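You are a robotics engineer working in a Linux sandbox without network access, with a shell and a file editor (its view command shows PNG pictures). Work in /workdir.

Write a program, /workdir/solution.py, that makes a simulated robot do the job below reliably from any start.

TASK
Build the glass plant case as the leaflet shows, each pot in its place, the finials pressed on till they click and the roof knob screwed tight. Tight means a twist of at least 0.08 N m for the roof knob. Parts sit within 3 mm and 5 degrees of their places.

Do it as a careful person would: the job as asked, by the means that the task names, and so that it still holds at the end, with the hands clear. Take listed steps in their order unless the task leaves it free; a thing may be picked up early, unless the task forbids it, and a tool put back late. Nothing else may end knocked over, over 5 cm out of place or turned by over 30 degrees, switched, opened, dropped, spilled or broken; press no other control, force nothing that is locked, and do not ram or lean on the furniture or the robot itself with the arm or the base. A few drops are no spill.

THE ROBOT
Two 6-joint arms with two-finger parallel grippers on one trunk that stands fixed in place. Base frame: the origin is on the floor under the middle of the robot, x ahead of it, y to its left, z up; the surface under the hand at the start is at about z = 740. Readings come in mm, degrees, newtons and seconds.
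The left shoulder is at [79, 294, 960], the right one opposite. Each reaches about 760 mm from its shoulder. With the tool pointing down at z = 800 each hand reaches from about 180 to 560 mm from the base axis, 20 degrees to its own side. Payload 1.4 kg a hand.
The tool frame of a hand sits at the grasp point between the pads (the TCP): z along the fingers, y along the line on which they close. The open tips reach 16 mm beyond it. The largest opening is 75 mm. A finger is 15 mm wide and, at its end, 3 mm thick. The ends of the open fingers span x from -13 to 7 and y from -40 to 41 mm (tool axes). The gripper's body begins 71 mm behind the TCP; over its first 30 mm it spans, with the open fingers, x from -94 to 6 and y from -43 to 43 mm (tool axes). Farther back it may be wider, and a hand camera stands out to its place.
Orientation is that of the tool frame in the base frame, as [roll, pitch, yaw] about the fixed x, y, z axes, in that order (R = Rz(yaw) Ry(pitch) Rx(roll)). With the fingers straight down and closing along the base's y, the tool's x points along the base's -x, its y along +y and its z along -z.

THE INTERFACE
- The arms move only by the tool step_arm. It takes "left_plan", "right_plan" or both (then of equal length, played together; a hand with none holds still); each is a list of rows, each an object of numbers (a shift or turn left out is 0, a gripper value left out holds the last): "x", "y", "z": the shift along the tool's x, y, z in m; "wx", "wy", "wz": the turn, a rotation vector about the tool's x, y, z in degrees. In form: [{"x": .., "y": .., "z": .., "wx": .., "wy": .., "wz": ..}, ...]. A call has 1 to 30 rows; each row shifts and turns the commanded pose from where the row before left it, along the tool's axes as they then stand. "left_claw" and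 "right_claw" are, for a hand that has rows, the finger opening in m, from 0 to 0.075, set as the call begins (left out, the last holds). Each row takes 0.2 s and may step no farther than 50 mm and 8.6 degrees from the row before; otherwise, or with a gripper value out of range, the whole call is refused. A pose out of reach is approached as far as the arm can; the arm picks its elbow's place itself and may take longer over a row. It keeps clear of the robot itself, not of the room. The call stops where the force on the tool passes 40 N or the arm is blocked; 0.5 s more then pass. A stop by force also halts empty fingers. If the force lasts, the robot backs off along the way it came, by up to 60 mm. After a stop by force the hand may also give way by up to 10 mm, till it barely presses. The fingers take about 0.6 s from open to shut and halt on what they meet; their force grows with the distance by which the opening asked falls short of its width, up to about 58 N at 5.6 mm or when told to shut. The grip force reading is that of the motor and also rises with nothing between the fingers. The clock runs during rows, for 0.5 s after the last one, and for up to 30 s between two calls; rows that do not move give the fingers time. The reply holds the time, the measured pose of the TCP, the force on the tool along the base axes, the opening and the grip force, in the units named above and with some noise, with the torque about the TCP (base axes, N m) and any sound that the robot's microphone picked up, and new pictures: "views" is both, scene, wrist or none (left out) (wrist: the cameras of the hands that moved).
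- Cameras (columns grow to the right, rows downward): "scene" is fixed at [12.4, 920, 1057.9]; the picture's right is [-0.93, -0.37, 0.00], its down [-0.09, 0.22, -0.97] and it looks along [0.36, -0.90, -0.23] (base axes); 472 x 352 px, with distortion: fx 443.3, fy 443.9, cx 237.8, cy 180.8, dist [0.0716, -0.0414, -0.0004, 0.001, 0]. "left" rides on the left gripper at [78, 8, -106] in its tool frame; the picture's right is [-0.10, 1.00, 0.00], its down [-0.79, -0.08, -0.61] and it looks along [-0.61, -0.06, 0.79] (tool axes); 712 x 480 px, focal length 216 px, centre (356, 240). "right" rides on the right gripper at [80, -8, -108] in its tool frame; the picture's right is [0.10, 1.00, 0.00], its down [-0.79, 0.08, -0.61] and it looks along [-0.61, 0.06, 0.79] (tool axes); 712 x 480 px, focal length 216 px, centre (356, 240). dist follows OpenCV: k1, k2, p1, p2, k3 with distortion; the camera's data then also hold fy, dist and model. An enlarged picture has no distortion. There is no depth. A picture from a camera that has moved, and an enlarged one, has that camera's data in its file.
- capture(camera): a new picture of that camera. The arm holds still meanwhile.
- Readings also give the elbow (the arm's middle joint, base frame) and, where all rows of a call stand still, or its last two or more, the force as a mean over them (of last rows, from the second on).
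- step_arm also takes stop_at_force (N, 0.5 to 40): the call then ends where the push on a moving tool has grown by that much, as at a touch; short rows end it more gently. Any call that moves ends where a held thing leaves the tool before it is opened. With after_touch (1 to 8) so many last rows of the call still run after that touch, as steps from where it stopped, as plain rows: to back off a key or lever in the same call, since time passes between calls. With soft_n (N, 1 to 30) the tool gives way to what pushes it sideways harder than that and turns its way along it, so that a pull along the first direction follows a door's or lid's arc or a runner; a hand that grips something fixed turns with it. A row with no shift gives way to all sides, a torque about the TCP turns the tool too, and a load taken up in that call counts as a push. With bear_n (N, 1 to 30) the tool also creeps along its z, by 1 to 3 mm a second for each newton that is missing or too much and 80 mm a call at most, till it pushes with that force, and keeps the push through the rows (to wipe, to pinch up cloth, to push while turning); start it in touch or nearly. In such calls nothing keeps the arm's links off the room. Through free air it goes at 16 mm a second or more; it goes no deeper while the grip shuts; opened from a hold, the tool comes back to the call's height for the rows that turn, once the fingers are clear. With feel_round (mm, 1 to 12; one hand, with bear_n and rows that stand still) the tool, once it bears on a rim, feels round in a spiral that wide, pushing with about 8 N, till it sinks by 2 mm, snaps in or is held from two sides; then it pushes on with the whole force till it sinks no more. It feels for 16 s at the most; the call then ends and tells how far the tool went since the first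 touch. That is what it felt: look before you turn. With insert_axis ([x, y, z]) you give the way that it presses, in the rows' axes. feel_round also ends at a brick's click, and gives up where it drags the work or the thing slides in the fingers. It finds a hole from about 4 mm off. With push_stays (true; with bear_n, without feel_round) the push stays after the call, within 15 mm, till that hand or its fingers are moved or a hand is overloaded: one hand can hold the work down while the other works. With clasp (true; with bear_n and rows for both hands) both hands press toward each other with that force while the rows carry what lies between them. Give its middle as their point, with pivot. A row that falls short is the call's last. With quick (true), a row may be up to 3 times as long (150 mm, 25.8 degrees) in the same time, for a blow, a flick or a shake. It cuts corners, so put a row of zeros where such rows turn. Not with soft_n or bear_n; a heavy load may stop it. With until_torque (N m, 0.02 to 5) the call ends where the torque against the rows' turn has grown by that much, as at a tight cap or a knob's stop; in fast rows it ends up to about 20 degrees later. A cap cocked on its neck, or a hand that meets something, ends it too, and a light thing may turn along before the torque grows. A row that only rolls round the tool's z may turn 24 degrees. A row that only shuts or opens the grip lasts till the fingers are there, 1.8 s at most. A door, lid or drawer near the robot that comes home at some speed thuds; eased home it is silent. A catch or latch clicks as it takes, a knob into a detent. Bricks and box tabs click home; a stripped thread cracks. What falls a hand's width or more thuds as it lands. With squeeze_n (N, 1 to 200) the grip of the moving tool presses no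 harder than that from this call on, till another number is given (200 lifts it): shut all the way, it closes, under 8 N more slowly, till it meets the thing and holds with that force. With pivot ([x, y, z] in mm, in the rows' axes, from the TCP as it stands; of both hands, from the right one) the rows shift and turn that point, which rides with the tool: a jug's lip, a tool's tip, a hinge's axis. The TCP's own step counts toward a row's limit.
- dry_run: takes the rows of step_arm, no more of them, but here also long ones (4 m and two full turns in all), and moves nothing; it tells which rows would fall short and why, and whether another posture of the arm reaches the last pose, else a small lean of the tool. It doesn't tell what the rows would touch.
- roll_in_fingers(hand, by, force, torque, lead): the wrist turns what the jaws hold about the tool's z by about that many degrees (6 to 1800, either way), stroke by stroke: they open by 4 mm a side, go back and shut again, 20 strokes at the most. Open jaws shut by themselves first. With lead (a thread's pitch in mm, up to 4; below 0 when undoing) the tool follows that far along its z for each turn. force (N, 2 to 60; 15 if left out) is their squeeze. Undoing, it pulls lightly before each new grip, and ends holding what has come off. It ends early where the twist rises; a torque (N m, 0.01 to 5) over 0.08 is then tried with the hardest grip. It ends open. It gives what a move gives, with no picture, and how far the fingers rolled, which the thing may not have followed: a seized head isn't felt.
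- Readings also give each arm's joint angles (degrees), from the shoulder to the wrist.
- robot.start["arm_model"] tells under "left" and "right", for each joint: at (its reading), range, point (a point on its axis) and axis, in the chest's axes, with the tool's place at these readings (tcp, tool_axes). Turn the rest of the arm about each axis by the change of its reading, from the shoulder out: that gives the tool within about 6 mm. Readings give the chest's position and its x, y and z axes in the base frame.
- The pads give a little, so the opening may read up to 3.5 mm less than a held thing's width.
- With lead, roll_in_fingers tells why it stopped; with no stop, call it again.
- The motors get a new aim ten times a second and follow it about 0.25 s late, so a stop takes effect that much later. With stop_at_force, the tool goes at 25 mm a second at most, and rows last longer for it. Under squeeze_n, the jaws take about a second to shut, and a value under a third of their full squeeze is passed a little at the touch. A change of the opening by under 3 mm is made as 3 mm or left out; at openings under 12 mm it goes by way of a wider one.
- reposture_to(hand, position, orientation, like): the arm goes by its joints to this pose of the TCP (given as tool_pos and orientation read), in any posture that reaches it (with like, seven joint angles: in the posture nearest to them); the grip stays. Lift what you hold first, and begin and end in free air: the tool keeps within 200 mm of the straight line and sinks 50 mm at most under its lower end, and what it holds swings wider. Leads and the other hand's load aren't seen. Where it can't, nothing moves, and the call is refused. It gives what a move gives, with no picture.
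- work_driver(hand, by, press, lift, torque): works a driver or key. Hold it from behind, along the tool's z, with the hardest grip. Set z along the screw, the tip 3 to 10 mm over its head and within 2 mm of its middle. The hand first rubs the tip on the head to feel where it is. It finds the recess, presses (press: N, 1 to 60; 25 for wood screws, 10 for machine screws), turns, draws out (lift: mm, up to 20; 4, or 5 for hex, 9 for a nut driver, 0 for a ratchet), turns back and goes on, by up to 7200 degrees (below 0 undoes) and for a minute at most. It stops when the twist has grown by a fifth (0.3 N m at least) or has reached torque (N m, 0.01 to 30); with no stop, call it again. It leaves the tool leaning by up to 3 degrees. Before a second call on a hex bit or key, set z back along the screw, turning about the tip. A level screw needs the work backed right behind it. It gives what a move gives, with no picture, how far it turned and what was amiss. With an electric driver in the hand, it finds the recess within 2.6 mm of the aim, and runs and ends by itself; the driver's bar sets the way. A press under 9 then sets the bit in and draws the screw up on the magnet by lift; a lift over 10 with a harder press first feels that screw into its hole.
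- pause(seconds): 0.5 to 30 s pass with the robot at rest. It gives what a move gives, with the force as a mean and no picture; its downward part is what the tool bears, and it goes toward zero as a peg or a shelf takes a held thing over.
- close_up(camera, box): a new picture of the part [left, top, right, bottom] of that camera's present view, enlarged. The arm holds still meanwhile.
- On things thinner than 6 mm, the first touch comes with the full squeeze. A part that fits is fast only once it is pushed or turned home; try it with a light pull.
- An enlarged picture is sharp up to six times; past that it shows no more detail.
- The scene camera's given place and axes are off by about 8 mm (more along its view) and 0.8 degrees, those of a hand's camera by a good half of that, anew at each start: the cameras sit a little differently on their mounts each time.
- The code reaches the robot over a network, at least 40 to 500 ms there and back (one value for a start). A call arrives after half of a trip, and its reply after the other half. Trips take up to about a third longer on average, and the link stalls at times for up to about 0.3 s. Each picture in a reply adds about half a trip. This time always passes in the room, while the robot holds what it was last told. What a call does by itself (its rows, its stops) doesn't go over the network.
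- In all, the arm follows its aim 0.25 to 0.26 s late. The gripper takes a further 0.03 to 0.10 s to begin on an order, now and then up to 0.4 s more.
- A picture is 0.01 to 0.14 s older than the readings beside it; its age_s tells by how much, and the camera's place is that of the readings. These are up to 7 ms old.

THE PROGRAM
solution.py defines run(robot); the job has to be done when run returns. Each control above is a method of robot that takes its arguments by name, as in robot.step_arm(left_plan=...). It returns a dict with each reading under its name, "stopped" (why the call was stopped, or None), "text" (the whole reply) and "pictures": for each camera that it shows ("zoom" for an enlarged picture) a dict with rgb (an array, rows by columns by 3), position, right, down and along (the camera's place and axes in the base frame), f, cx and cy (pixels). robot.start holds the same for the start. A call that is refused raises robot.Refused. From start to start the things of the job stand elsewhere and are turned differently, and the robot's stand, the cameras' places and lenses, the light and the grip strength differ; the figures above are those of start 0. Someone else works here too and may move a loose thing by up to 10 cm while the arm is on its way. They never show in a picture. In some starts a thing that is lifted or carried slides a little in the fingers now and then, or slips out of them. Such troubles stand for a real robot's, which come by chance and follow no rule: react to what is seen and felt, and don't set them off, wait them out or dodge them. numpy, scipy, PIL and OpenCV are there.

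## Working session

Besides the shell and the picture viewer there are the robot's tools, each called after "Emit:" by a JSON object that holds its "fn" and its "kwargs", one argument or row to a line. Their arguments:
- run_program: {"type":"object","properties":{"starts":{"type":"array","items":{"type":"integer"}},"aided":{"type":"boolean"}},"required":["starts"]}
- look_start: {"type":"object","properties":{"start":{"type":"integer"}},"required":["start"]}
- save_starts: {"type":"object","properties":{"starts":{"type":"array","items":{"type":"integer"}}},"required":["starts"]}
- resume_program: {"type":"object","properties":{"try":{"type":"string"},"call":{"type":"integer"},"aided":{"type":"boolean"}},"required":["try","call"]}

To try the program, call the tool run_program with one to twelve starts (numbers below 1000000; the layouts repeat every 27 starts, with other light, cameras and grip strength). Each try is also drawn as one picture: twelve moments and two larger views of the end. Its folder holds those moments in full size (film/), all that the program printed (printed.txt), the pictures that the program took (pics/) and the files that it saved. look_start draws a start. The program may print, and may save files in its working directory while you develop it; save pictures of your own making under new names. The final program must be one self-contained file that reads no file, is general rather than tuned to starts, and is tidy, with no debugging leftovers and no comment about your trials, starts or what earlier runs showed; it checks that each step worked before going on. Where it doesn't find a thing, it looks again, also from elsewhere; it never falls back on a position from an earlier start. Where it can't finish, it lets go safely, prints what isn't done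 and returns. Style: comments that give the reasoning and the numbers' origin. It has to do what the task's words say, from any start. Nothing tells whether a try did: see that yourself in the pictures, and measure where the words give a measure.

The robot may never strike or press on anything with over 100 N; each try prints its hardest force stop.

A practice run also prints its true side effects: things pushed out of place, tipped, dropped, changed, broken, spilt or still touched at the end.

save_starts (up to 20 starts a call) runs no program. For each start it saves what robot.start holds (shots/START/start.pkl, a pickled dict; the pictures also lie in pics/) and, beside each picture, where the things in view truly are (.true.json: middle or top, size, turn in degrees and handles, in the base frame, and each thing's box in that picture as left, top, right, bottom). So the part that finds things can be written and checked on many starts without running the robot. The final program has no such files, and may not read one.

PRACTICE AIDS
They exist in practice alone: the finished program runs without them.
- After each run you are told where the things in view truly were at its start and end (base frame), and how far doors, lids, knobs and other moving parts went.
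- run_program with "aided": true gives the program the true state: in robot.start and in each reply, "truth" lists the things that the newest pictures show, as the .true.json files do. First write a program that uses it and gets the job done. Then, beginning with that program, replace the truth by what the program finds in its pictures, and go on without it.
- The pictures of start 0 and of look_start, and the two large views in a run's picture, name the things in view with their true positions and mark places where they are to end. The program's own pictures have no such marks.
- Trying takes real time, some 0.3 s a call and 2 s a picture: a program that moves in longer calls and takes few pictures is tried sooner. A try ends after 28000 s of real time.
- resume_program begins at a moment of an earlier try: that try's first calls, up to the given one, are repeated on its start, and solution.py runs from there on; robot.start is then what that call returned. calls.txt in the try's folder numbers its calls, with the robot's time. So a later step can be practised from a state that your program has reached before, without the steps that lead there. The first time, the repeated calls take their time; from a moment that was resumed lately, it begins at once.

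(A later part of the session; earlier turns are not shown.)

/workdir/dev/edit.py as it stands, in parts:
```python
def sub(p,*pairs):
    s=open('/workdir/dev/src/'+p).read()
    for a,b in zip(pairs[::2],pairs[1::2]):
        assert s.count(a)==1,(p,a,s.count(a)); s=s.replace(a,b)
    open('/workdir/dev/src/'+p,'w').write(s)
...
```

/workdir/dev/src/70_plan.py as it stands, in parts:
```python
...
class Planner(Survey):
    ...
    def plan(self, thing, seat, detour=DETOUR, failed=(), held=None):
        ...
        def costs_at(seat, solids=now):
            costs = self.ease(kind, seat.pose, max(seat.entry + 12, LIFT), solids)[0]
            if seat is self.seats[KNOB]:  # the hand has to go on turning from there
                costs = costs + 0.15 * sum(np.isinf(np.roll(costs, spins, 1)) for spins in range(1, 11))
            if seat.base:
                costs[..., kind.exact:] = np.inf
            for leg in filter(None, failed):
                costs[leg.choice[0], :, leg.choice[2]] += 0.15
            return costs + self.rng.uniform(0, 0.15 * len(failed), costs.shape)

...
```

```bash
cd /workdir; cat dev/src/65_survey.py dev/src/35_kinds.py
```

```text
# ---------------------------------------------------------------------------------------------
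# Finding the things
# ---------------------------------------------------------------------------------------------

def table_doubt(T, view, slid, unsure=1.3, spun=None):
    """How a thing may be off: slid over the table by so many mm and spun by so many degrees, and
    seen from a camera whose pose is good to about `unsure` mm and 0.3 times as many degrees."""
    spun = 0.7 * slid if spun is None else spun
    return np.hstack([doubt_about(T, shift(*T[:3, 3]), [slid, slid, 0.7, 0, 0, spun]),
                      doubt_about(T, view.pose, unsure * np.array([1, 1, 1, 0.3, 0.3, 0.3]))])


def as_one(things):
    return Group([(thing.shape, inverse(things[0].pose) @ thing.pose) for thing in things])


class Survey(Bench):
    # Tool places (x, y, heading, tilt) from which the left hand sees its half of the table.
    SWEEP = ((300, 95, -25, 0), (370, 100, -20, 30), (300, 330, 0, 0), (400, 310, 0, 30),
             (290, 480, 15, 10), (380, 470, 0, 30))

    def __init__(self, robot):
        super().__init__(robot)
        self.calibration = Calibration({arm.hand: arm.model for arm in self.arms})
        self.mat = None
        self.eyes = []  # from where it has looked in vain
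        self.plinth = self.add("plinth", PLINTH)
        self.rack, self.stand = self.add("pane rack", RACK), self.add("post stand", STAND)
        self.easel, self.frame = self.add("leaflet", EASEL), self.add("frame", FRAME)
        self.roof, self.grid = self.add("roof", ROOF), self.add("grid", GRID)
        self.knob = self.add("knob", KNOB)
        self.pots = [self.add("pot", POT) for _ in range(4)]
        self.finials = [self.add("finial", FINIAL) for _ in range(4)]
        self.posts = [self.add("post", POST, shift(x, 0, 5), self.stand) for x in (-69, -23, 23, 69)]
        self.panes = [self.add("pane", SHORT_PANE if y < 0 else LONG_PANE, shift(0, y, 5), self.rack)
                      for y in SLOTS]

    def sight_fingers(self, arm):
        """The fingers are a known shape at a known place in the tool frame: they tell how the
        camera truly sits."""
        for opening in (25, 75):
            arm.set_fingers(opening)
            view = View(arm.picture((236, 160, 476, 322)), arm.model.mount())
            doubt = doubt_about(np.eye(4), view.pose, ArmModel.SPREAD[ArmModel.MOUNT])
            fit = fit_pose(finger_shape(arm.width), np.eye(4), doubt, [view])
            if fit.good():
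                self.calibration.add_fingers(arm.hand, view, fit)
        self.calibration.solve()

    def first_sight(self, arm):
        """Finds the plinth while the arm's readings may still be 6 degrees off."""
        shape = PLINTH.shape
        for y, tilt in ((40, 12), (130, 25), (-60, 12), (220, 15), (-30, 30)):
            self.travel(arm, pointing((310, y + 30 * arm.side, 990), -25 * arm.side, tilt))
            view = arm.view()
            search = Search([view], 9, (450, 50), (330, 420))
            guesses = search.places(plan_edges(shape, np.eye(4)), range(0, 180, 5), 12)
            fits = [fit_pose(shape, T, table_doubt(T, view, 4, 8), [view]) for T in guesses]
            for fit in sorted(fits, key=lambda fit: -fit.share):
                if not fit.good(0.6, 200):
                    continue
                # The top frame has nearly the same outline, only lower.
                T = raised(fit.pose, 7)
                if fit.share > fit_pose(FRAME.shape, T, table_doubt(T, view, 8, 8), [view]).share:
                    return view, fit
        raise Trouble("the plinth was not found")

    def calibrate(self, arm):
        """Looks at the plinth from postures as unlike as may be, and fits the arm's errors, till
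        the pictures come out as foreseen."""
        plinth = self.plinth
        self.sight_fingers(arm)
        view, fit = self.first_sight(arm)
        if not plinth.lost and abs(wrapped(yaw_of(fit.pose) - yaw_of(plinth.pose))) > 90:
            T = fit.pose @ turn(Z_AXIS, 180)
            fit = fit_pose(plinth.shape, T, table_doubt(T, view, 4, 8), [view], rough=False)
        used, foreseen = [], 0
        while len(used) < 12:
            if fit.good(0.55, 100):
                foreseen = foreseen + 1 if gap(fit.pose, plinth.pose)[0] < 4 else 0
                self.calibration.add_sighting(arm.hand, arm.q, view, fit)
                self.calibration.solve()
                plinth.put(self.calibration.plinth)
            used.append(arm.q)
            if len(used) >= 6 and foreseen >= 2:
                return
            tools, _, cost = self.viewpoints(arm, plinth.middle, 290, [plinth])
            unlike = norm((arm.joints_for(tools)[:, None] - used) * [1, 1, 1, 1, 1.5, 0.6], axis=2).min(1)
            self.travel(arm, *tools[np.argsort(cost - unlike / 40)])
            view = arm.view(plinth.middle, 135)
            for unsure in (3, 7, 14):
                fit = fit_pose(plinth.shape, plinth.pose, table_doubt(plinth.pose, view, 1, unsure), [view])
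                if fit.good(0.55, 100):
                    break
        raise Trouble("the %s arm's pictures do not agree with its readings" % arm.hand)

    def sweep(self, arm):
        arm.set_fingers(0)
        views = []
        for x, y, heading, tilt in self.SWEEP:
            self.travel(arm, pointing((x, y * arm.side, 1005), heading * arm.side, tilt))
            views.append(arm.view(box=(166, 4, 546, 260)))  # the part above the fingers
        return views

    def look_at(self, point, radius, without=(), arms=None, like=None):
        """A picture of a point from a good place, not far from the posture `like` if one is given,
        and not from where it has looked in vain."""
        options = []
        for arm in arms or self.arms:
            tools, eyes, cost = self.viewpoints(arm, point, max(240, 150 + radius), without)
            way = norm((arm.joints_for(tools) - (arm.q if like is None else like)) * self.PACE, axis=1)
            cost += way / 700 + 0.2 * arm.parked + sum(np.exp(-norm(eyes - eye, axis=1) / 90) for eye in self.eyes)
            if len(cost):
                options.append((cost.min(), arm.side, arm, tools[np.argsort(cost)]))
        if not options:
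            raise Trouble("there is no place to look from")
        _, _, arm, tools = min(options)
        self.travel(arm, *tools)
        return arm.view(point, radius)

    def on_mat(self, points):
        """How far points lie inside the mat's outline."""
        corners = self.mat
        inwards = unit((np.roll(corners, -1, 0) - corners) @ [[0, 1], [-1, 0]])
        return (points[..., :2] @ inwards.T - (corners * inwards).sum(1)).min(-1)

    def judge(self, thing, guess, views, spun):
        """Fits a thing in the two views that should show most of it. Gives a merit (true ones
        reach 0.6 to 0.95), the pose and the colour within its outline."""
        family = self.family(thing) if thing is self.stand else [thing]  # the stand is dark, its posts white
        shape, blockers = as_one(family), self.blockers(family)
        views = [view.behind(blockers) for view in views if view.shows(apply(guess, thing.shape.hull)).any()]
        views.sort(key=lambda view: -len(visible_edges(thing.shape, guess, view))
                   * (view.f / norm(view.eye - guess[:3, 3])) ** 1.5)
        unsure = 3 if thing.kind.brass else 1.3  # its dark rim can make brass look smaller, so farther
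        fits = [fit_pose(shape, guess, table_doubt(guess, view, 4, unsure, spun), [view]) for view in views[:2]]
        if not fits:
            return 0.0, guess, None
        merit = np.mean([max(fit.share * min(fit.count / 20, 1) - 0.008 * fit.surprise ** 2, 0) for fit in fits])
        colour = None
        if thing.kind.fold == 24:
            inside, outside = outline_colours(thing.shape, fits[0].pose, views[0])
            colour = np.median(inside, 0) if len(inside) else np.zeros(3)
            if thing.kind.brass:
                merit *= np.clip(1.5 - 5 * norm(colour - BRASS), 0.3, 1)
        return merit, fits[0].pose, colour

    def guesses(self, thing, search, stances, count):
        """Where the search's views may show such a thing, best first."""
        kind, guesses = thing.kind, [(0.0, NOWHERE, None)]
        others = self.solids()[len(self.FIXED + self.barred):]
        liking = (self.on_mat(search.cells) > -75) & (depth_outside(others, search.cells + (0, 0, 12)) > 5)
        if kind.brass:
            liking = liking * (np.clip(search.brass(9), 0, 0.15) + 0.02)
        step = int(np.clip(300 / thing.shape.radius, 2, 15))  # so that no edge is skipped by over 5 mm
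        for stance in stances:
            lopsided = lean_of(stance) > 45 or self.family(thing)[1:]
            yaws = range(0, 360 if lopsided else 360 // kind.fold, step)
            if kind is EASEL:  # it faces the robot from behind the work
                liking &= (search.cells[..., 0] > self.plinth.pose[0, 3] + 70)
                liking &= (search.cells[..., 0] < self.mat[:, 0].min() + 540)
                yaws = range(-30, 31, step)
            for T in search.places(plan_edges(as_one(self.family(thing)), stance), yaws, count, liking):
                guesses.append(self.judge(thing, T @ stance, search.views, step))
        # The yellow pot passes for brass, but two things can't share a place.
        guesses = [guess for guess in guesses
                   if kind is EASEL or depth_outside(others, apply(guess[1], thing.shape.hull)).min() > -5]
        return sorted(guesses, key=lambda guess: -guess[0])

    def find(self, things, search, stances):
        """Finds those of these alike things that are lost. A doubtful guess gets a close look."""
        missing = [thing for thing in things if thing.lost]
        kind, vain = things[0].kind, []
        for merit, pose, colour in self.guesses(missing[0], search, stances, 5 + len(missing) * (8 if kind.brass else 3)):
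            middle = place_of(pose, kind.shape.middle)
            if not missing or merit < 0.3 or len(vain) > 3:
                break
            if any(norm(middle - other) < 14 for other in vain + [thing.middle for thing in self.things]):
                continue
            if merit < 0.7 and kind is not EASEL:
                view = self.look_at(middle, kind.shape.radius + 55).behind(self.blockers())
                closer = Search([view], 4, middle[:2], [kind.shape.radius + 30] * 2)
                merit, pose, colour = self.guesses(missing[0], closer, stances, 4)[0]
            if merit > 0.5:
                missing[0].colour = colour
                missing.pop(0).lay(pose)
            else:
                vain.append(middle)
        return not missing

    def look_for(self, things, near, stances=None, spots=99):
        """Looks where the things were, from two sides, and then all over the mat."""
        low, high = self.mat.min(0), self.mat.max(0)
        grid = combinations(np.arange(low[0] + 70, 790, 170), np.linspace(low[1] + 70, high[1] - 70, 6)).T
        self.eyes = []
        for x, y in ([near[:2]] * 2 + sorted(grid, key=lambda spot: norm(spot - near[:2])))[:spots]:
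            try:
                view = self.look_at(np.array([x, y, TABLE + 10]), 110 + things[0].shape.radius)
                search = Search([view.behind(self.blockers())], 5, (x, y), (260, 260))
                if self.find(things, search, stances or things[0].kind.stances):
                    self.eyes = []
                    return True
                self.eyes = [view.eye]
            except Trouble:
                continue
        return False

    def survey(self):
        # Nothing of the kit stands higher than the posts, except the leaflet at the back.
        self.barred = [box(0, 2000, -2000, 2000, 0, 900), box(600, 2000, -2000, 2000, 0, 1100)]
        for arm in self.arms:
            self.calibrate(arm)
        search = Search([view.behind(self.blockers()) for arm in self.arms[::-1] for view in self.sweep(arm)])
        self.mat = search.mat()
        for things in ([self.rack], [self.stand], [self.easel], [self.frame], [self.roof], [self.grid],
                       self.pots, [self.knob], self.finials):
            usual = things[0].kind.stances[:1]
            if not self.find(things, search, usual) and things[0] is not self.easel:
                known = [thing.middle for thing in things if not thing.lost] or [self.plinth.middle]
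                # A finial or the knob may be hidden for now, and is looked for again in its turn.
                if not self.look_for(things, np.mean(known, 0), usual) and not things[0].kind.brass:
                    raise Trouble("a %s was not found" % things[0].name)
        self.name_pots()
        # Other work lies beside the mat, none of it higher than a pot.
        across = np.concatenate([self.mat[:, 1]] + [apply(thing.pose, thing.shape.hull)[:, 1] + side
                                                    for thing in self.things if not thing.lost for side in (20, -20)])
        self.barred = [box(0, 2000, across.max() + 25, 2000, 0, TABLE + 70),
                       box(0, 2000, across.min() - 25, -2000, 0, TABLE + 70)]

    def name_pots(self):
        """Shares out the four colours so that they fit best, which a colour cast does not upset."""
        names = min(itertools.permutations(POT_COLOURS), key=lambda names: sum(
            norm(pot.colour - POT_COLOURS[name]) ** 2 for pot, name in zip(self.pots, names)))
        for pot, name in zip(self.pots, names):
            pot.name = name + " pot"


def pinches(point, below, tilts, headings=(0,)):
    """Tool poses that pinch a point, with the lowest corner of the fingertips `below` mm under it."""
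    heading, tilt = combinations(headings, tilts)
    t = np.radians(tilt)
    return pointing(point, heading, tilt, back=15.5 - (below - 6.2 * np.abs(np.sin(t))) / np.cos(t))


class Kind:
    """How things of one shape are found and held.

    fold:    how many times the shape repeats round its z
    width:   what is between the fingers
    back:    from how far off the fingers come, to start clear of it
    grips:   tool poses in its frame with which it can be set in its place
    rough:   further grips, only good for bringing it to a better spot or, if askew, for turning it
    stances: how it may lie on the table, the usual way first
    """

    def __init__(self, shape, fold, width=0, back=0, grips=(), rough=(), stances=(np.eye(4),), brass=False):
        self.shape, self.fold, self.width, self.back = shape, fold, width, back
        self.spins = turn(Z_AXIS, np.arange(fold) * 360 / fold)
        self.exact = sum(map(len, grips))
        self.grips = np.concatenate([np.zeros((0, 4, 4)), *grips, *rough])
        self.openings = max(width, 6) + np.where(np.arange(len(self.grips)) < self.exact, 14, 28)
        self.askew = np.abs(np.abs(self.grips[:, 2, 1]) - 0.55) < 0.3
        self.stances, self.brass = stances, brass

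    @property
    def sparse(self):
        """The same with fewer ways to hold it, for quick estimates."""
        other = copy.copy(self)
        other.spins, other.grips = thinned(self.spins, 12), self.grips[:self.exact]
        other.askew = self.askew[:self.exact]
        return other


def lying(shape, height, lean=90):
    """The stance of a thing on its side, with its top towards +x and its origin at this height."""
    return shift(-shape.middle[2], 0, height) @ turn(Y_AXIS, lean)


def toppled_grips(stance, z, below, tilts=(-31, -15, 0, 20, 35, 46, 52), headings=(0, 180)):
    """Grips at a point of the axis of a thing that has fallen over. A hand that leans far towards
    its foot can stand it up; the others can lay it down in a better direction for that."""
    return inverse(stance) @ pinches(place_of(stance, (0, 0, z)), below, tilts, headings)


ASKEW = np.add.outer((0, 180), (0, 25, -25, 50, -50)).ravel()  # headings along a lying thing and across it


def finial_kind():
    """A finial lies on its side and ends upright, so the hand's two tilts add up to a right angle.
    It is held at the top of its collar, which keeps the fingertips off the frame."""
    shape = turned_shape([(7.3, 0), (7.3, 12.9), (4.5, 16), (6.4, 20.1), (6.2, 21.7), (1, 29)])
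    stance = lying(shape, 7.3)
    collar, middle = apply(stance, [(0, 0, 11.5), (0, 0, 7)])
    grips = [pinches(collar, 5.3, (0, -15, -31)), pinches(collar, 5.3, (45, 50), (180,))]
    tilts = (-30, -15, 0, 20, 35, 46, 52)
    rough = [pinches(middle, 5, tilts, ASKEW)]
    # End on, the pads must cover its point with their lowest corner.
    rough += [turn(Z_AXIS, heading) @ shift(x=0.08 * np.array(tilts)) @ pinches((0, 0, 7.3), 5.5, tilts)
              for heading in (72, 90, 108, 252, 270, 288)]
    grips, rough = ([inverse(stance) @ grip for grip in some] for some in (grips, rough))
    grips.append(pinches((0, 0, 10), 6.5, (-15, 0, 15, 30)))
    return Kind(shape, 24, 14.6, 30, grips, rough, (stance, np.eye(4)), brass=True)


def pot_kind():
    shape = pot_shape()
    fallen = lying(shape, 13.5, 79.6)  # on its foot's edge and its rim's
    return Kind(shape, 24, 38, 52, [pinches((0, 0, 33.5), 7, (-15, 0, 15, 30))],
                [pinches((0, 0, 33.5), 8, (40, 48, 54, 59)), toppled_grips(fallen, 31, 10)], (np.eye(4), fallen))


def post_kind():
    """With its camera over a post the hand could not see the post's foot, so it leans little that way."""
    shape = post_shape()
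    fallen = lying(shape, 8)
    grips = [pointing((0, 0, 112), 0, (-12, 0, 12, 24, 36, 46, 56)), toppled_grips(fallen, 112, 5.5, (-31,), (0,))]
    rough = [toppled_grips(fallen, z, 5.5, (-15, 0, 25, 46), ASKEW) for z in (35, 105)]
    return Kind(shape, 4, 16, 62, grips, rough, (fallen,))


def knob_kind():
    shape = turned_shape([(7, 0), (7, 9), (12.9, 13.3), (12.9, 22.4), (11.5, 24.5), (1, 29.3)])
    fallen = lying(shape, 12.9)
    return Kind(shape, 24, 26, 32, [pinches((0, 0, 18), 8, (15, 30, 40))],
                [pinches((0, 0, 18), 8, (0, 47, 52, 55)), toppled_grips(fallen, 18, 8)], (np.eye(4), fallen), brass=True)


TILTS = (-30, -15, 0, 15, 30, 44)  # beyond these, the camera or the wrist would touch the table
PLINTH = Kind(plinth_shape(), 2, 26.9, 24,
              [pinches((x, 59.5, 17), 7, TILTS[1:5], (0, 180)) for x in range(-56, 57, 14)]
              + [pinches((84.5, y, 17), 7, TILTS[1:5], (90, 270)) for y in range(-32, 33, 16)])
GRID = Kind(grid_shape(), 2, 5.6, 30, [pinches((0, y, 27), 10, np.arange(-30, 46, 7.5), (90,)) for y in (0, -6)])
# A pane is held deep, since the arm can't point down far out when it is high up. At other tilts
# than these, the fingers or the camera would meet a post.
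LONG_PANE = Kind(pane_shape(75.5), 2, 3, 62, [pointing((-4, 0, 74), 0, (13, 19, 25, 30))])
SHORT_PANE = Kind(pane_shape(50.5), 2, 3, 62, [pointing((-4, 0, 74), 0, (23, 27))])
FRAME = Kind(frame_shape(), 2, 24.1, 22,
             [pinches((0, 55, 5), 3.5, TILTS, (0, 180)), pinches((80, 0, 5), 3.5, TILTS, (90, 270))])
ROOF = Kind(roof_shape(), 2, 20, 34, [pinches((0, 0, 56), 6, TILTS, (0, 90))],
            [pinches((0, 0, 56), 6, (52, 58, 63), (0, 45, 90, 135))])
FINIAL, KNOB, POT, POST = finial_kind(), knob_kind(), pot_kind(), post_kind()
STAND, RACK = Kind(stand_shape(), 2), Kind(rack_shape(), 1)
EASEL = Kind(easel_shape(), 1)

# Shares of red, green and blue in the pictures.
BRASS = (0.51, 0.37, 0.12)
POT_COLOURS = {"orange": (0.58, 0.28, 0.14), "blue": (0.19, 0.32, 0.49),
               "yellow": (0.50, 0.39, 0.11), "white": (0.35, 0.34, 0.31)}
```

```bash
cd /workdir; cat dev/src/60_bench.py dev/src/50_arm.py
```

```text
# ---------------------------------------------------------------------------------------------
# What stands on the table, and how the arms get about without touching it
# ---------------------------------------------------------------------------------------------

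NOWHERE = shift(z=-2000)  # where a thing is kept while its place is not known


class Thing:
    """A part or a holder. Its pose is kept relative to `base`: a holder, the plinth or an arm."""

    def __init__(self, name, kind, local=NOWHERE, base=None):
        self.name, self.kind, self.shape = name, kind, kind.shape
        self.local, self.base = local, base

    @property
    def pose(self):
        return self.base.pose @ self.local if self.base else self.local

    @property
    def middle(self):
        return place_of(self.pose, self.shape.middle)

    @property
    def lost(self):
        return self.pose[2, 3] < 0

    def put(self, pose, base=None):
        self.base = base
        self.local = inverse(base.pose) @ pose if base else pose

    def stance(self, pose):
        return min(self.kind.stances, key=lambda stance: abs(lean_of(stance) - lean_of(pose)))

    def lay(self, seen):
        """Notes that it lies on the table, in the stance nearest to how it was seen."""
        stance = self.stance(seen)
        yaw = bearing(seen[:, 2]) if lean_of(stance) > 45 else yaw_of(seen)
        foot = place_of(seen, self.shape.middle) - place_of(turn(Z_AXIS, yaw) @ stance, self.shape.middle)
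        self.put(flat_pose(foot[0], foot[1], TABLE, yaw) @ stance)


class Bench:
    # The table (set low, since fingertips must come close to it), the arms' platform with their
    # feet and its mast, and a ceiling below what the mast carries.
    FIXED = [box(0, 2000, -2000, 2000, 0, TABLE - 3), box(-300, 176, -420, 420, 780, 850),
             block(55, 55, 850, 1010, 68, 300), block(55, 55, 850, 1010, 68, -300),
             block(50, 50, 850, 2000, -50), block(2000, 2000, 1400, 2000)]
    PACE = np.array([7, 7, 6, 4, 4, 2.5])  # about how many mm the hand moves per degree of a joint

    def __init__(self, robot):
        self.arms = [Arm(robot, "left"), Arm(robot, "right")]
        self.things = []
        self.barred = []  # further room that is kept out of

    def add(self, *details):
        self.things.append(Thing(*details))
        return self.things[-1]

    def carried(self, arm):
        return next((thing for thing in self.things if thing.base is arm), None)

    def family(self, thing):
        return [thing] + [other for other in self.things if other.base is thing]

    def solids(self, without=()):
        things = [thing for thing in self.things if thing not in without and not thing.lost]
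        return np.concatenate([np.array(self.FIXED + self.barred)]
                              + [thing.shape.solids @ inverse(thing.pose) for thing in things])

    def blockers(self, without=()):
        """The solids that may hide one thing behind another."""
        things = [thing for thing in self.things if thing not in without and not thing.lost]
        return np.concatenate([self.FIXED[1:]] + [thing.shape.opaque @ inverse(thing.pose) for thing in things])

    def clearance(self, arm, q, width, solids, load=None):
        """For each posture, the least room between these solids and the hand, the forearm and a
        load (points in the tool frame), or between the hand and its own upper arm."""
        q = np.reshape(q, (-1, 6))
        if len(q) > 60:
            return np.concatenate([self.clearance(arm, some, width, solids, load)
                                   for some in np.array_split(q, 2)])
        spheres = hand_spheres(round(width), tuple(arm.model.given_mount[:3, 3]))
        if load is not None:
            spheres = np.vstack([spheres, np.c_[load, np.zeros(len(load))]])
        centres = apply(arm.model.true_pose(q), spheres[:, :3])
        links, points = arm.kin.links(q + arm.model.joint_errors(q)), arm.kin.points
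        shoulder, elbow, fourth = (place_of(links[j], points[j])[:, None] for j in (1, 2, 3))
        motor = place_of(links[3], points[4] - (46, 0, 0))[:, None]  # that of joint 5 stands out
        forearm = np.hstack([motor, fourth + np.linspace(0, 0.7, 4)[:, None] * (elbow - fourth)])
        along = np.clip(((centres - shoulder) * unit(elbow - shoulder)).sum(-1, keepdims=True), 0, 264)
        own = norm(centres - shoulder - along * unit(elbow - shoulder), axis=-1) - 36
        solids = np.concatenate([solids, [block(70, 70, 850, 1300, 75, -315 * arm.side)]])  # the parked arm
        room = np.minimum(depth_outside(solids, centres), own) - spheres[:, 3]
        return np.minimum(room.min(1), depth_outside(solids, forearm).min(1) - 44)

    @staticmethod
    def stopovers(arm, ends):
        """Postures that a way between two others is likely to need."""
        back = np.array([0, -1, 0, 1, 0, 0])  # this raises the wrist at any reach and keeps its pitch
        sides = []
        for q in ends:
            tool = arm.model.true_pose(q)
            near = arm.joints_for(np.concatenate([raised(tool, [40, 90, 150]), tool @ shift(z=[-50, -100])]))
            sides.append(np.vstack([q + np.outer(range(4, 45, 5), back), near, near + 10 * back, near + 20 * back]))
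        # Turning the hand while it is drawn in or stretched out gets it round things that it can't
        # pass over.
        rng = np.random.default_rng(0)
        first, last = (rng.choice(side, 130) for side in sides)
        middles = first + rng.uniform(0, 1, first.shape) * (last - first)
        middles += rng.uniform(-1, 1, first.shape) * [10, 8, 25, 25, 15, 15]
        return np.clip(np.vstack([*sides, middles]), *(arm.kin.limits + [3, -3]).T)

    def route(self, arm, goal, width):
        """Postures that lead to the goal with room to spare, or None. It is the shortest way in a
        net of stopovers, whose links are only checked when they are about to be used."""
        held = self.carried(arm)
        solids = self.solids([held])
        load = apply(held.local, held.shape.hull) if held else None
        ends = np.array([arm.q, goal])
        room = self.clearance(arm, ends, width, solids, load)
        if room[1] < -2 or arm.kin.slack(goal) < -1:
            return None

        def apart(a, b):
            return norm((a[:, None] - b) * self.PACE, axis=-1)

        def spare(q):
            # A moving arm cuts corners by a centimetre, so the room must grow away from the ends.
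            wanted = np.minimum((room + 0.06 * apart(q, ends)).min(1), 14) - 1
            return self.clearance(arm, q, width, solids, load) - wanted

        @functools.cache
        def spare_between(a, b):
            return spare(np.linspace(nodes[a], nodes[b], 3 + int(lengths[a, b] / 20))).min()

        nodes = self.stopovers(arm, ends)
        nodes = np.vstack([ends, nodes[(arm.kin.slack(nodes) > -5) & (spare(nodes) > -2)]])
        lengths = apart(nodes, nodes)
        for allowance in (0, 5):
            costs = lengths + 25
            for _ in range(400):
                before = dijkstra(costs, indices=1, return_predecessors=True)[1]
                way = [0]
                while way[-1] not in (1, -9999):
                    way.append(before[way[-1]])
                if way[-1] != 1:
                    break
                blocked = [(a, b) for a, b in zip(way, way[1:]) if spare_between(a, b) < -allowance]
                if not blocked:
                    return nodes[way[1:]]
                for a, b in blocked:
                    costs[a, b] = costs[b, a] = np.inf
        return None

    def go(self, arm, *choices, opening=None):
        if gap(arm.pose, arm.aimed)[0] > 6:
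            arm.resync()
        ways = (self.route(arm, arm.joints_for(tool), opening or arm.width) for tool in choices[:6])
        way = next((way for way in ways if way is not None), None)
        if way is None:
            raise Trouble("no free way for the %s arm" % arm.hand)
        arm.parked = False
        if arm.follow(way, 36 if self.carried(arm) else 46, opening=opening):
            raise Trouble("the %s arm was stopped: %s" % (arm.hand, arm.reply["stopped"]))

    def park(self, arm):
        """Out to its own side, where the other arm never comes."""
        if not arm.parked:
            self.go(arm, pointing((225, 510 * arm.side, 1010), 50 * arm.side))
            arm.parked = True

    def travel(self, arm, *choices, opening=None):
        """Goes to the first of these tool poses that there is a way to."""
        for other in self.arms:
            if other is not arm:
                self.park(other)
        self.go(arm, *choices, opening=opening)

    def viewpoints(self, arm, point, distance, without=()):
        """Tool poses that the arm can take with a point about this far off in the clear part of
        its camera's view, the camera's places, and a cost for each."""
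        turned, tilt, side, back = combinations(range(-90, 91, 30), range(-15, 61, 15), (-25, 0, 25),
                                                np.array([1, 1.35, 1.8, 2.4]) * (distance - 120))
        # The point is put 20 degrees off the fingers' line, where they hide least.
        tools = (pointing(point, bearing(point[:2] - arm.kin.base), tilt, side) @ turn(Z_AXIS, -turned)
                 @ shift(0.36 * (back + 108) - 80, 0, -back))
        q = arm.joints_for(tools)
        keep = np.flatnonzero(arm.kin.slack(q) > 4)
        keep = keep[self.clearance(arm, q[keep], arm.width, self.solids([self.carried(arm)])) > 16]
        eyes = place_of(tools[keep], arm.model.given_mount[:3, 3])
        slant = np.degrees(np.arccos(unit(eyes - point)[:, 2]))
        blockers = self.blockers(without)
        blocked = sum(hidden(blockers, point + (9 * a, 9 * b, 0), eyes, 2) for a, b in CORNERS)
        return tools[keep], eyes, norm(eyes - point, axis=1) / distance + (slant / 60) ** 2 + 0.5 * blocked


# ---------------------------------------------------------------------------------------------
# Moving and looking with one arm
# ---------------------------------------------------------------------------------------------

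class Trouble(Exception):
    """A step did not work out."""


def camera_pose(picture):
    T = shift(*picture["position"])
    axes = np.array([picture["right"], picture["down"], picture["along"]]).T
    T[:3, :3] = Rotation.from_matrix(axes).as_matrix()
    return T


class Arm:
    """Poses given to and by this class are true poses; joint angles are readings."""

    def __init__(self, robot, hand):
        self.robot, self.hand = robot, hand
        self.side = 1 if hand == "left" else -1
        self.kin = Kinematics(robot.start["arm_model"][hand], np.array(robot.start["chest position"]))
        self.held_width = 0.0  # what the fingers read when they closed on their load
        self.clicked = False
        self.note(robot.start)
        mount = inverse(self.kin.forward(self.q)) @ camera_pose(robot.start["pictures"][hand])
        self.model = ArmModel(self.kin, mount)
        self.aim = self.kin.forward(self.q)  # the commanded pose, in the readings' terms
        self.sag = np.zeros(3)  # how far off its command the tool last came to rest in free air
        self.parked = False

    def note(self, reply):
        read = shift(*reply[self.hand + "_tool_pos"])
        read[:3, :3] = Rotation.from_euler("xyz", reply[self.hand + "_orientation"], degrees=True).as_matrix()
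        self.q = self.kin.joints_for(read)
        self.width = reply[self.hand + "_width"]
        self.force = np.array(reply[self.hand + "_ft_force"])
        self.twist = reply[self.hand + "_ft_torque"][2]
        self.clicked |= any(sound in reply["text"] for sound in ("snap", "click"))
        self.reply = reply

    def resync(self):
        """After the robot has changed the command by itself, that is taken to be where the tool is."""
        self.aim = self.kin.forward(self.q)

    @property
    def slipped(self):
        return self.width < max(self.held_width - 5, self.held_width / 2)

    @property
    def pose(self):
        return self.model.true_pose(self.q)

    def joints_for(self, T):
        return self.model.joints_for(T)

    def play(self, rows, opening=None, **options):
        """Sends rows of (shift in mm, turn in degrees). Says whether the robot stopped them."""
        keys = ("x", "y", "z", "wx", "wy", "wz")
        plan = [dict(zip(keys, map(float, np.multiply(row, [1e-3] * 3 + [1] * 3)))) for row in rows]
        if opening is not None:
            options[self.hand + "_claw"] = float(np.clip(opening, 0, 75)) / 1000
        for first in range(0, len(plan), 30):
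            self.note(self.robot.step_arm(**{self.hand + "_plan": plan[first:first + 30]}, **options))
            if self.reply["stopped"]:
                self.resync()
                break
        else:
            self.aim = functools.reduce(np.matmul, from_vector(rows), self.aim)
        if self.slipped:
            raise Trouble("the %s hand lost its load" % self.hand)
        return bool(self.reply["stopped"])

    def follow(self, postures, stride=40.0, wait=0, **options):
        """Passes through these postures, at up to `stride` mm a row, easing in and out, after
        `wait` rows at rest."""
        corners = np.vstack([self.kin.joints_for(self.aim), postures])
        fine = np.vstack([np.linspace(a, b, 12, endpoint=False) for a, b in zip(corners, corners[1:])]
                         + [corners[-1:]])
        poses = self.kin.forward(fine)
        distance, angle = gap(poses[:-1], poses[1:])
        way = np.r_[0, np.cumsum(np.maximum(distance, 5.5 * angle))] / stride
        count = int(np.ceil(way[-1] + 1.0)) if way[-1] > 0.3 else 1
        speeds = np.minimum(np.minimum(np.arange(count), np.arange(count)[::-1]) / 2 + 0.5, 1)
        marks = np.r_[0, np.cumsum(speeds)] / speeds.sum() * way[-1]
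        poses = self.kin.forward(np.transpose([np.interp(marks, way, joint) for joint in fine.T]))
        rows = np.pad(to_vector(inverse(poses[:-1]) @ poses[1:]), ((wait, 1), (0, 0)))
        return self.play(rows, **options)

    @property
    def aimed(self):
        """Where the tool would be if nothing held it back."""
        return self.model.true_pose(self.kin.joints_for(self.aim))

    @property
    def lag(self):
        """How far the tool is held above its command."""
        return self.pose[2, 3] - self.aimed[2, 3]

    def slide(self, *goals, stride=25.0, **options):
        """Moves the command straight to each goal in turn."""
        poses = [between(A, B, np.linspace(0, 1, 2 + int(gap(A, B)[0] / 12))[1:])
                 for A, B in zip((self.aimed, *goals), goals)]
        return self.follow(self.joints_for(np.concatenate(poses)), stride, **options)

    def nudge(self, goal, point, share, down=0.0):
        """Changes the command by a share of what the tool lacks to the goal, turning about a point
        of the tool frame, and takes it `down` besides."""
        here = shift(*place_of(self.pose, point))
        miss = to_vector(inverse(here) @ goal @ inverse(self.pose) @ here)
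        return self.slide(raised(here @ from_vector(share * miss) @ inverse(here) @ self.aimed, -down), stride=12)

    def settle(self, goal, points=((0, 0, 0),), within=0.6):
        """Brings some points of the tool frame to where they are at the goal. The joints stick and
        then slip by about a millimetre, so each correction takes only part of the miss."""
        for _ in range(5):
            if norm((apply(goal, points) - apply(self.pose, points)) * [1, 1, 0.5], axis=1).max() < within:
                break
            self.nudge(goal, np.mean(points, 0), 0.7)
        self.sag = np.clip((self.pose - self.aimed)[:3, 3], -3, 3)

    def set_fingers(self, opening, **options):
        self.play([np.zeros(6)], opening, **options)

    def picture(self, box):
        return self.robot.close_up(camera=self.hand, box=[float(side) for side in box])["pictures"]["zoom"]

    def view(self, point=None, radius=0.0, box=None):
        """A new picture: whole, or enlarged to a box of pixels or to `radius` mm round a point."""
        whole = self.robot.start["pictures"][self.hand]
        size = np.array(whole["rgb"].shape[1::-1], float)
        if point is not None:
            seen = place_of(inverse(self.pose @ self.model.mount()), point)
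            depth = max(seen[2], 30)
            half = size / 2 * np.clip(2 * radius * whole["f"] / depth / size[1], 1 / 6, 1)
            middle = np.clip(seen[:2] / depth * whole["f"] + size / 2, half, size - half)
            box = (*(middle - half), *(middle + half))
        picture = self.picture(box or (0, 0, *size))
        return View(picture, self.pose @ self.model.mount(), hand_solids(self.width) @ inverse(self.pose))
```

```bash
cd /workdir/dev; python3 - <<'E'
from edit import *
sub('src/70_plan.py', "                costs[leg.choice[0], :, leg.choice[2]] += 0.15\n", "                costs[leg.choice[0], :, leg.choice[2]] += 0.15 + 0.6 * (leg.seat is seat) * (1 + detour) / 2\n")
E
cat mock.py | head -150; cat edit.py
```

```text
"""planner dry run: ideal robot, perfect sight.  python3 mock.py [v] [bad=0.05] starts..."""
from lib import *
import lib,traceback
from layouts import truth
V='v' in sys.argv; OPT=dict(a.split('=') for a in sys.argv[1:] if '=' in a); BAD=float(OPT.get('bad',0)); SEED=int(OPT.get('seed',0))
rng=np.random.default_rng(SEED); NOTES=[]; JOB=[None]; STEP=['']
def note(*a):
    s=' '.join(map(str,a))
    if 'no hand can' not in s and 'made up' not in s and 'lost its' not in s and 'look_for' not in s: NOTES.append(STEP[0]+':'+s)
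    if V: print('   ##',s,flush=True)
def log(*a):
    if V: print(*a,flush=True)
class Robot:
    class Refused(Exception): pass
    def __init__(s,start):
        s.start=start; s.r={k:v for k,v in start.items() if k!='pictures'}; s.cmd={}; s.clock=0; s.pics=0; s.calls=0; s.rolled=0
        for h in('left','right'):
            T=shift(*start[h+'_tool_pos']); T[:3,:3]=Rotation.from_euler('xyz',start[h+'_orientation'],degrees=True).as_matrix(); s.cmd[h]=T
    def step_arm(s,**k):
        job=JOB[0]; h='left' if 'left_plan' in k else 'right'; arm=job.arms[h=='right']; rows=k[h+'_plan']; assert 1<=len(rows)<=30
        poses=[s.cmd[h]]; s.r['text']=''; s.r['stopped']=None
        for r in rows:
            v=np.array([r[x] for x in('x','y','z','wx','wy','wz')])*([1e3]*3+[1]*3)
            if norm(v[:3])>50 or norm(v[3:])>8.6: raise s.Refused('row %s'%v)
            poses.append(poses[-1]@from_vector(v))
        s.cmd[h]=poses[-1]; s.clock+=.2*len(rows)+.8; s.calls+=1
        q=arm.kin.joints_for(np.array(poses)); T=arm.model.true_pose(q[-1]); tcp=T[:3,3]
        near=min((t for t in job.things if not t.lost and len(t.kind.grips)),key=lambda t:depth_outside(t.shape.solids@inverse(t.pose),apply(T,[(0,0,8),(0,0,12)])).min())
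        if h+'_claw' in k:
            w=1000*k[h+'_claw']; s.clock+=.4
            if w<1 and depth_outside(near.shape.solids@inverse(near.pose),apply(T,[(0,0,8),(0,0,12)])).min()<3: w=near.kind.width-.5
            s.r[h+'_width']=w
        held=job.carried(arm)
        if held and held.name.split()[-1] in OPT.get('drop','') and held not in job.dropped and rng.random()<.3: job.dropped.append(held); job.fell.append(held); s.r[h+'_width']=0.; log('  SLIP')
        if held and BAD and rng.random()<BAD/4: s.r[h+'_width']=0.; log('  SLIP')
        if 'until_torque' in k: s.rolled+=gap(poses[0],poses[-1])[1]
        s.r[h+'_ft_torque']=[0,0,.5*(s.rolled>2100)]
        if arm.kin.slack(q).min()<-9: note('joint limit',h,round(arm.kin.slack(q).min()))
        fam=job.family(job.dragged)+[near] if job.dragging else []
        room=job.clearance(arm,q,s.r[h+'_width'],job.solids([held]+(fam if job.dragging else [near]))).min()
        if room<-4: note('room',h,round(room),culprit(job,arm,q,s.r[h+'_width'],[held]+(fam if job.dragging else [near]))[1],tcp.round())
        s.r[h+'_tool_pos']=list(s.cmd[h][:3,3]); s.r[h+'_orientation']=list(Rotation.from_matrix(s.cmd[h][:3,:3]).as_euler('xyz',degrees=True))
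        return dict(s.r)
    def close_up(s,camera,box):
        s.pics+=1; l,t,r,b=box; z=712/(r-l); assert 0<=l+1e-6 and r<=712.001 and 0<=t+1e-6 and b<=480.001,box
        return dict(pictures=dict(zoom=dict(f=216*z,cx=(356-l)*z,cy=(240-t)*z,size=(712,round((b-t)*z)))))
class GeoView(View):
    def __init__(s,p,pose,blockers=()):
        s.f=p['f']; s.centre=np.array([p['cx'],p['cy']])-.5; s.size=np.array(p['size']); s.pose,s.eye=pose,pose[:3,3]; s.blockers=np.reshape(blockers,(-1,PLANES,4))
lib.View=GeoView
def fit(shape,guess,doubt,views,rough=True):
    n=sum(len(visible_edges(shape,guess,v)) for v in views)
    return Fit(guess,.9,int(.8*n))
lib.fit_pose=fit; lib.outline_colours=lambda *a:[np.array([BRASS])]*2
class NoSearch:
    def __init__(s,*a): pass
lib.Search=NoSearch
_tr=Trouble.__init__
def _t(s,*a): note('TROUBLE',*a); _tr(s,*a)
Trouble.__init__=_t
class Mock(Job):
    dragging=False; legs=0
    def survey(s): pass
    def route(s,*a): s.lastgo=a; return super().route(*a)
    def judge(s,t,guess,views,spun):
        if s.moved.get(t) is not None: guess=s.moved[t]; s.moved[t]=None; return .9,guess,None
        m,T,c=super().judge(t,guess,views,spun)
        return m,(T if not BAD or t.base else shift(*rng.normal(0,1.2,2))@T),c
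    def guesses(s,*a): return [(0.,NOWHERE,None)]
    def see(s,things,*a,**k):
        if rng.random()<BAD: raise Trouble('(made up) not seen')
        t=things[0].base if things[0].base in(s.stand,s.rack) else things[0]
        if not t.base and t is not s.plinth and rng.random()<BAD and t not in s.moved:
            for _ in range(30):
                a=rng.uniform(0,6.3); d=rng.uniform(30,100); c=shift(*t.middle); T=shift(d*np.cos(a),d*np.sin(a))@c@turn(Z_AXIS,rng.uniform(-15,15))@inverse(c)@t.pose
                m=place_of(T,t.shape.middle); far=lambda m:min(norm(m[:2]-a.kin.base) for a in s.arms)
                if set(s.in_the_way(Thing('',t.kind,T),T,8))<={t} and s.on_mat(apply(T,t.shape.filling)).min()>-10 and far(m)<max(far(t.middle),600) and s.clearance(s.leg.arm if s.leg else s.arms[0],(s.leg.arm if s.leg else s.arms[0]).q,50,np.concatenate([o.shape.solids@inverse(T@inverse(t.pose)@o.pose) for o in s.family(t)])).min()>10:
                    s.moved[t]=T; log('  MOVED',t.name,t.middle.round(),m.round()); raise Trouble('(made up) moved')
        return super().see(things,*a,**k)
    def look_for(s,things,near,*a,**k):
        t=things[0]; s.look_at(np.array([*near[:2],750]),130); note('look_for',t.name)
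        if t.kind in (LONG_PANE,SHORT_PANE) or not len(t.kind.grips) or t is s.plinth: return False
        for i in range(999):
            t.put(flat_pose(*(near[:2]+rng.normal(0,20+i,2)),740,rng.uniform(0,360))@t.kind.stances[-1 if t.kind is not FINIAL else 0])
            if not s.in_the_way(t,t.pose,3) and s.on_mat(t.middle)>0: break
        log('  FOUND',t.name,t.middle.round(),round(float(bearing(t.pose[:,2])))); return True
    def locate(s,t,seats=()):
        if t in s.fell: s.fell.remove(t); near=t.middle; t.put(NOWHERE); return s.look_for([t],near)
        return super().locate(t,seats)
    def lower(s,arm,thing,goal,seat):
        arm.slide(raised(goal,seat.entry+4)@inverse(thing.local)); arm.slide(goal@inverse(thing.local)); arm.robot.clock+=4+seat.entry/7; return 0.
    def plan(s,thing,seat,*a,**k):
        s.last=(thing,seat); return super().plan(thing,seat,*a,**k)
    def press_on(s,thing,leg):
        s.grasp(thing,leg); leg.arm.held_width=0; leg.arm.robot.clock+=8; leg.arm.clicked=True; s.let_go(leg.arm,thing)
    def drag(s,thing,handle,leg):
        log(' drag',thing.name,thing.pose[:2,3].round(),'->',leg.seat.pose[:2,3].round(),round(float(yaw_of(leg.seat.pose)))); s.dragging=True; s.drags.append(thing.name[:4])
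        s.dragged=thing
        for o in s.in_the_way(thing,leg.seat.pose,2):
            if not(thing is s.frame and o.kind.shape.radius<45): note('drag hits',o.name)
        if BAD: d=gap(thing.pose,leg.seat.pose)[0]; leg.seat=Seat(between(thing.pose,leg.seat.pose,max(1-rng.uniform(0,20 if thing is s.plinth else 13)/d,0))@turn(Z_AXIS,rng.normal(0,2)))
        try: super().drag(thing,handle,leg)
        finally: s.dragging=False
    def take(s,t,l):
        A=t.pose@l.grip; B=l.seat.pose@l.spin@l.grip; s.taken.append(t.name.split()[-1][:3]+'~'*int(t.kind.askew[l.choice[2]]))
        log(' leg',t.name,l.arm.hand,'from',A[:3,3].round(),'lean %.0f'%(180-lean_of(A)),'to',B[:3,3].round(),'lean %.0f'%(180-lean_of(B)),l.seat.base.name if l.seat.base else 'table')
        super().take(t,l)
    def let_go(s,arm,thing):
        if thing.kind in (FINIAL,POST) and not thing.base and s.leg and thing.kind.askew[s.leg.choice[2]]:
            y=arm.pose[:3,1]; d=unit(np.array([-y[1],y[0],0])); a=thing.pose[:3,2]; d=d*np.sign(d@a); m=thing.middle
            T=flat_pose(0,0,0,bearing(d))@thing.kind.stances[0]; g=s.leg.grip[2,3]*(thing.kind is POST) or 14; thing.lay(shift(*(place_of(thing.pose,(0,0,g))-place_of(T,(0,0,g))))@T)
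        super().let_go(arm,thing)
def world(n):
    start=pickle.load(open(f'/workdir/shots/{n}/start.pkl','rb')); job=JOB[0]=Mock(Robot(start)); job.taken=[]; job.drags=[]; job.moved={}; job.fell=[]; job.dropped=[]
    if n==15:
        j=load_ck('018',1); w=dict(mat=j.mat,things=[(t.name,t.local) for t in j.things],errors=[a.model.errors for a in j.arms])
    elif os.path.exists(f'worlds/{n}.pkl'): w=pickle.load(open(f'worlds/{n}.pkl','rb'))
    else: w=None
    r=np.random.default_rng(n+100*SEED)
    if w:
        job.mat=w['mat']
        for t,(name,l) in zip(job.things,w['things']): t.name,t.local=name,l
        for a,e in zip(job.arms,w['errors']): a.model.errors=e; a.resync()
    else:
        T=truth(n); g=lambda n:sorted([t for t in T if n in t['name']],key=lambda t:t['centre'][0]); P=lambda t,d=0:flat_pose(*t['centre'][:2],740,t['yaw']+d)
        job.plinth.put(P(g('plinth')[0])); job.grid.put(P(g('grid')[0])); job.frame.put(P(g('frame')[0])); job.roof.put(P(g('roof')[0]))
        for p,t in zip(job.pots,g('thumb')): p.put(P(t)); p.name=t['name'].split()[0]+' pot'
        for h,k in((job.rack,'pane'),(job.stand,'post')):
            c=np.array([t['centre'][:2] for t in g(k)]); h.put(flat_pose(*c.mean(0),740,bearing(c[-1]-c[0])-90*(k=='pane')))
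        c=np.array([t['centre'][:2] for t in T]); x0=c[:,0].min()-25; ym=(c[:,1].min()+c[:,1].max())/2
        job.mat=np.array([(x0,ym-470),(836,ym-470),(836,ym+470),(x0,ym+470)])
        for _ in range(200):
            job.easel.put(flat_pose(x0+r.uniform(410,480),ym+r.uniform(-70,70),740,0))
            if not job.in_the_way(job.easel,job.easel.pose,3): break
    for t in [job.knob]+job.finials:
        if not w or SEED or (n,t) in((13,job.finials[3]),(14,job.finials[3])):
            t.put(NOWHERE); lo,hi=job.mat.min(0),job.mat.max(0); ym=(lo[1]+hi[1])/2
            for _ in range(999):
                t.put(flat_pose(lo[0]+r.uniform(5,480),ym+(r.uniform(-200,200) if t is job.knob else r.uniform(-510,-130)),740,r.uniform(0,360))@t.kind.stances[0])
                if not job.in_the_way(t,t.pose,15): break
    across=np.concatenate([job.mat[:,1]]+[apply(t.pose,t.shape.hull)[:,1]+d for t in job.things if not t.lost for d in(20,-20)])
    job.barred=[box(0,2000,across.max()+25,2000,0,TABLE+70),box(0,2000,across.min()-25,-2000,0,TABLE+70)]
    return job
def culprit(job,arm,q,w,without):
    named=[('fix%d'%i,[b]) for i,b in enumerate(job.FIXED+job.barred)]+[(t.name,t.shape.solids@inverse(t.pose)) for t in job.things if t not in without and not t.lost]
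    return min((job.clearance(arm,q,w,np.array(b)).min(),n) for n,b in named)
def why(job,thing,pose,rise):
    k=thing.kind; spins=k.spins if lean_of(pose)<45 else k.spins[:1]; out=[]
    for arm in job.arms:
        for g,grip in enumerate(k.grips):
def sub(p,*pairs):
    s=open('/workdir/dev/src/'+p).read()
    for a,b in zip(pairs[::2],pairs[1::2]):
        assert s.count(a)==1,(p,a,s.count(a)); s=s.replace(a,b)
    open('/workdir/dev/src/'+p,'w').write(s)
def between_marks(p,a,b,new):
    s=open('/workdir/dev/src/'+p).read(); i=s.index(a); j=s.index(b,i) if b else len(s)
    open('/workdir/dev/src/'+p,'w').write(s[:i]+new+s[j:])Traceback (most recent call last):
  File "<stdin>", line 2, in <module>
  File "/workdir/dev/edit.py", line 2, in sub
    s=open('/workdir/dev/src/'+p).read()
      ~~~~^^^^^^^^^^^^^^^^^^^^^^^
FileNotFoundError: [Errno 2] No such file or directory: '/workdir/dev/src/src/70_plan.py'
```

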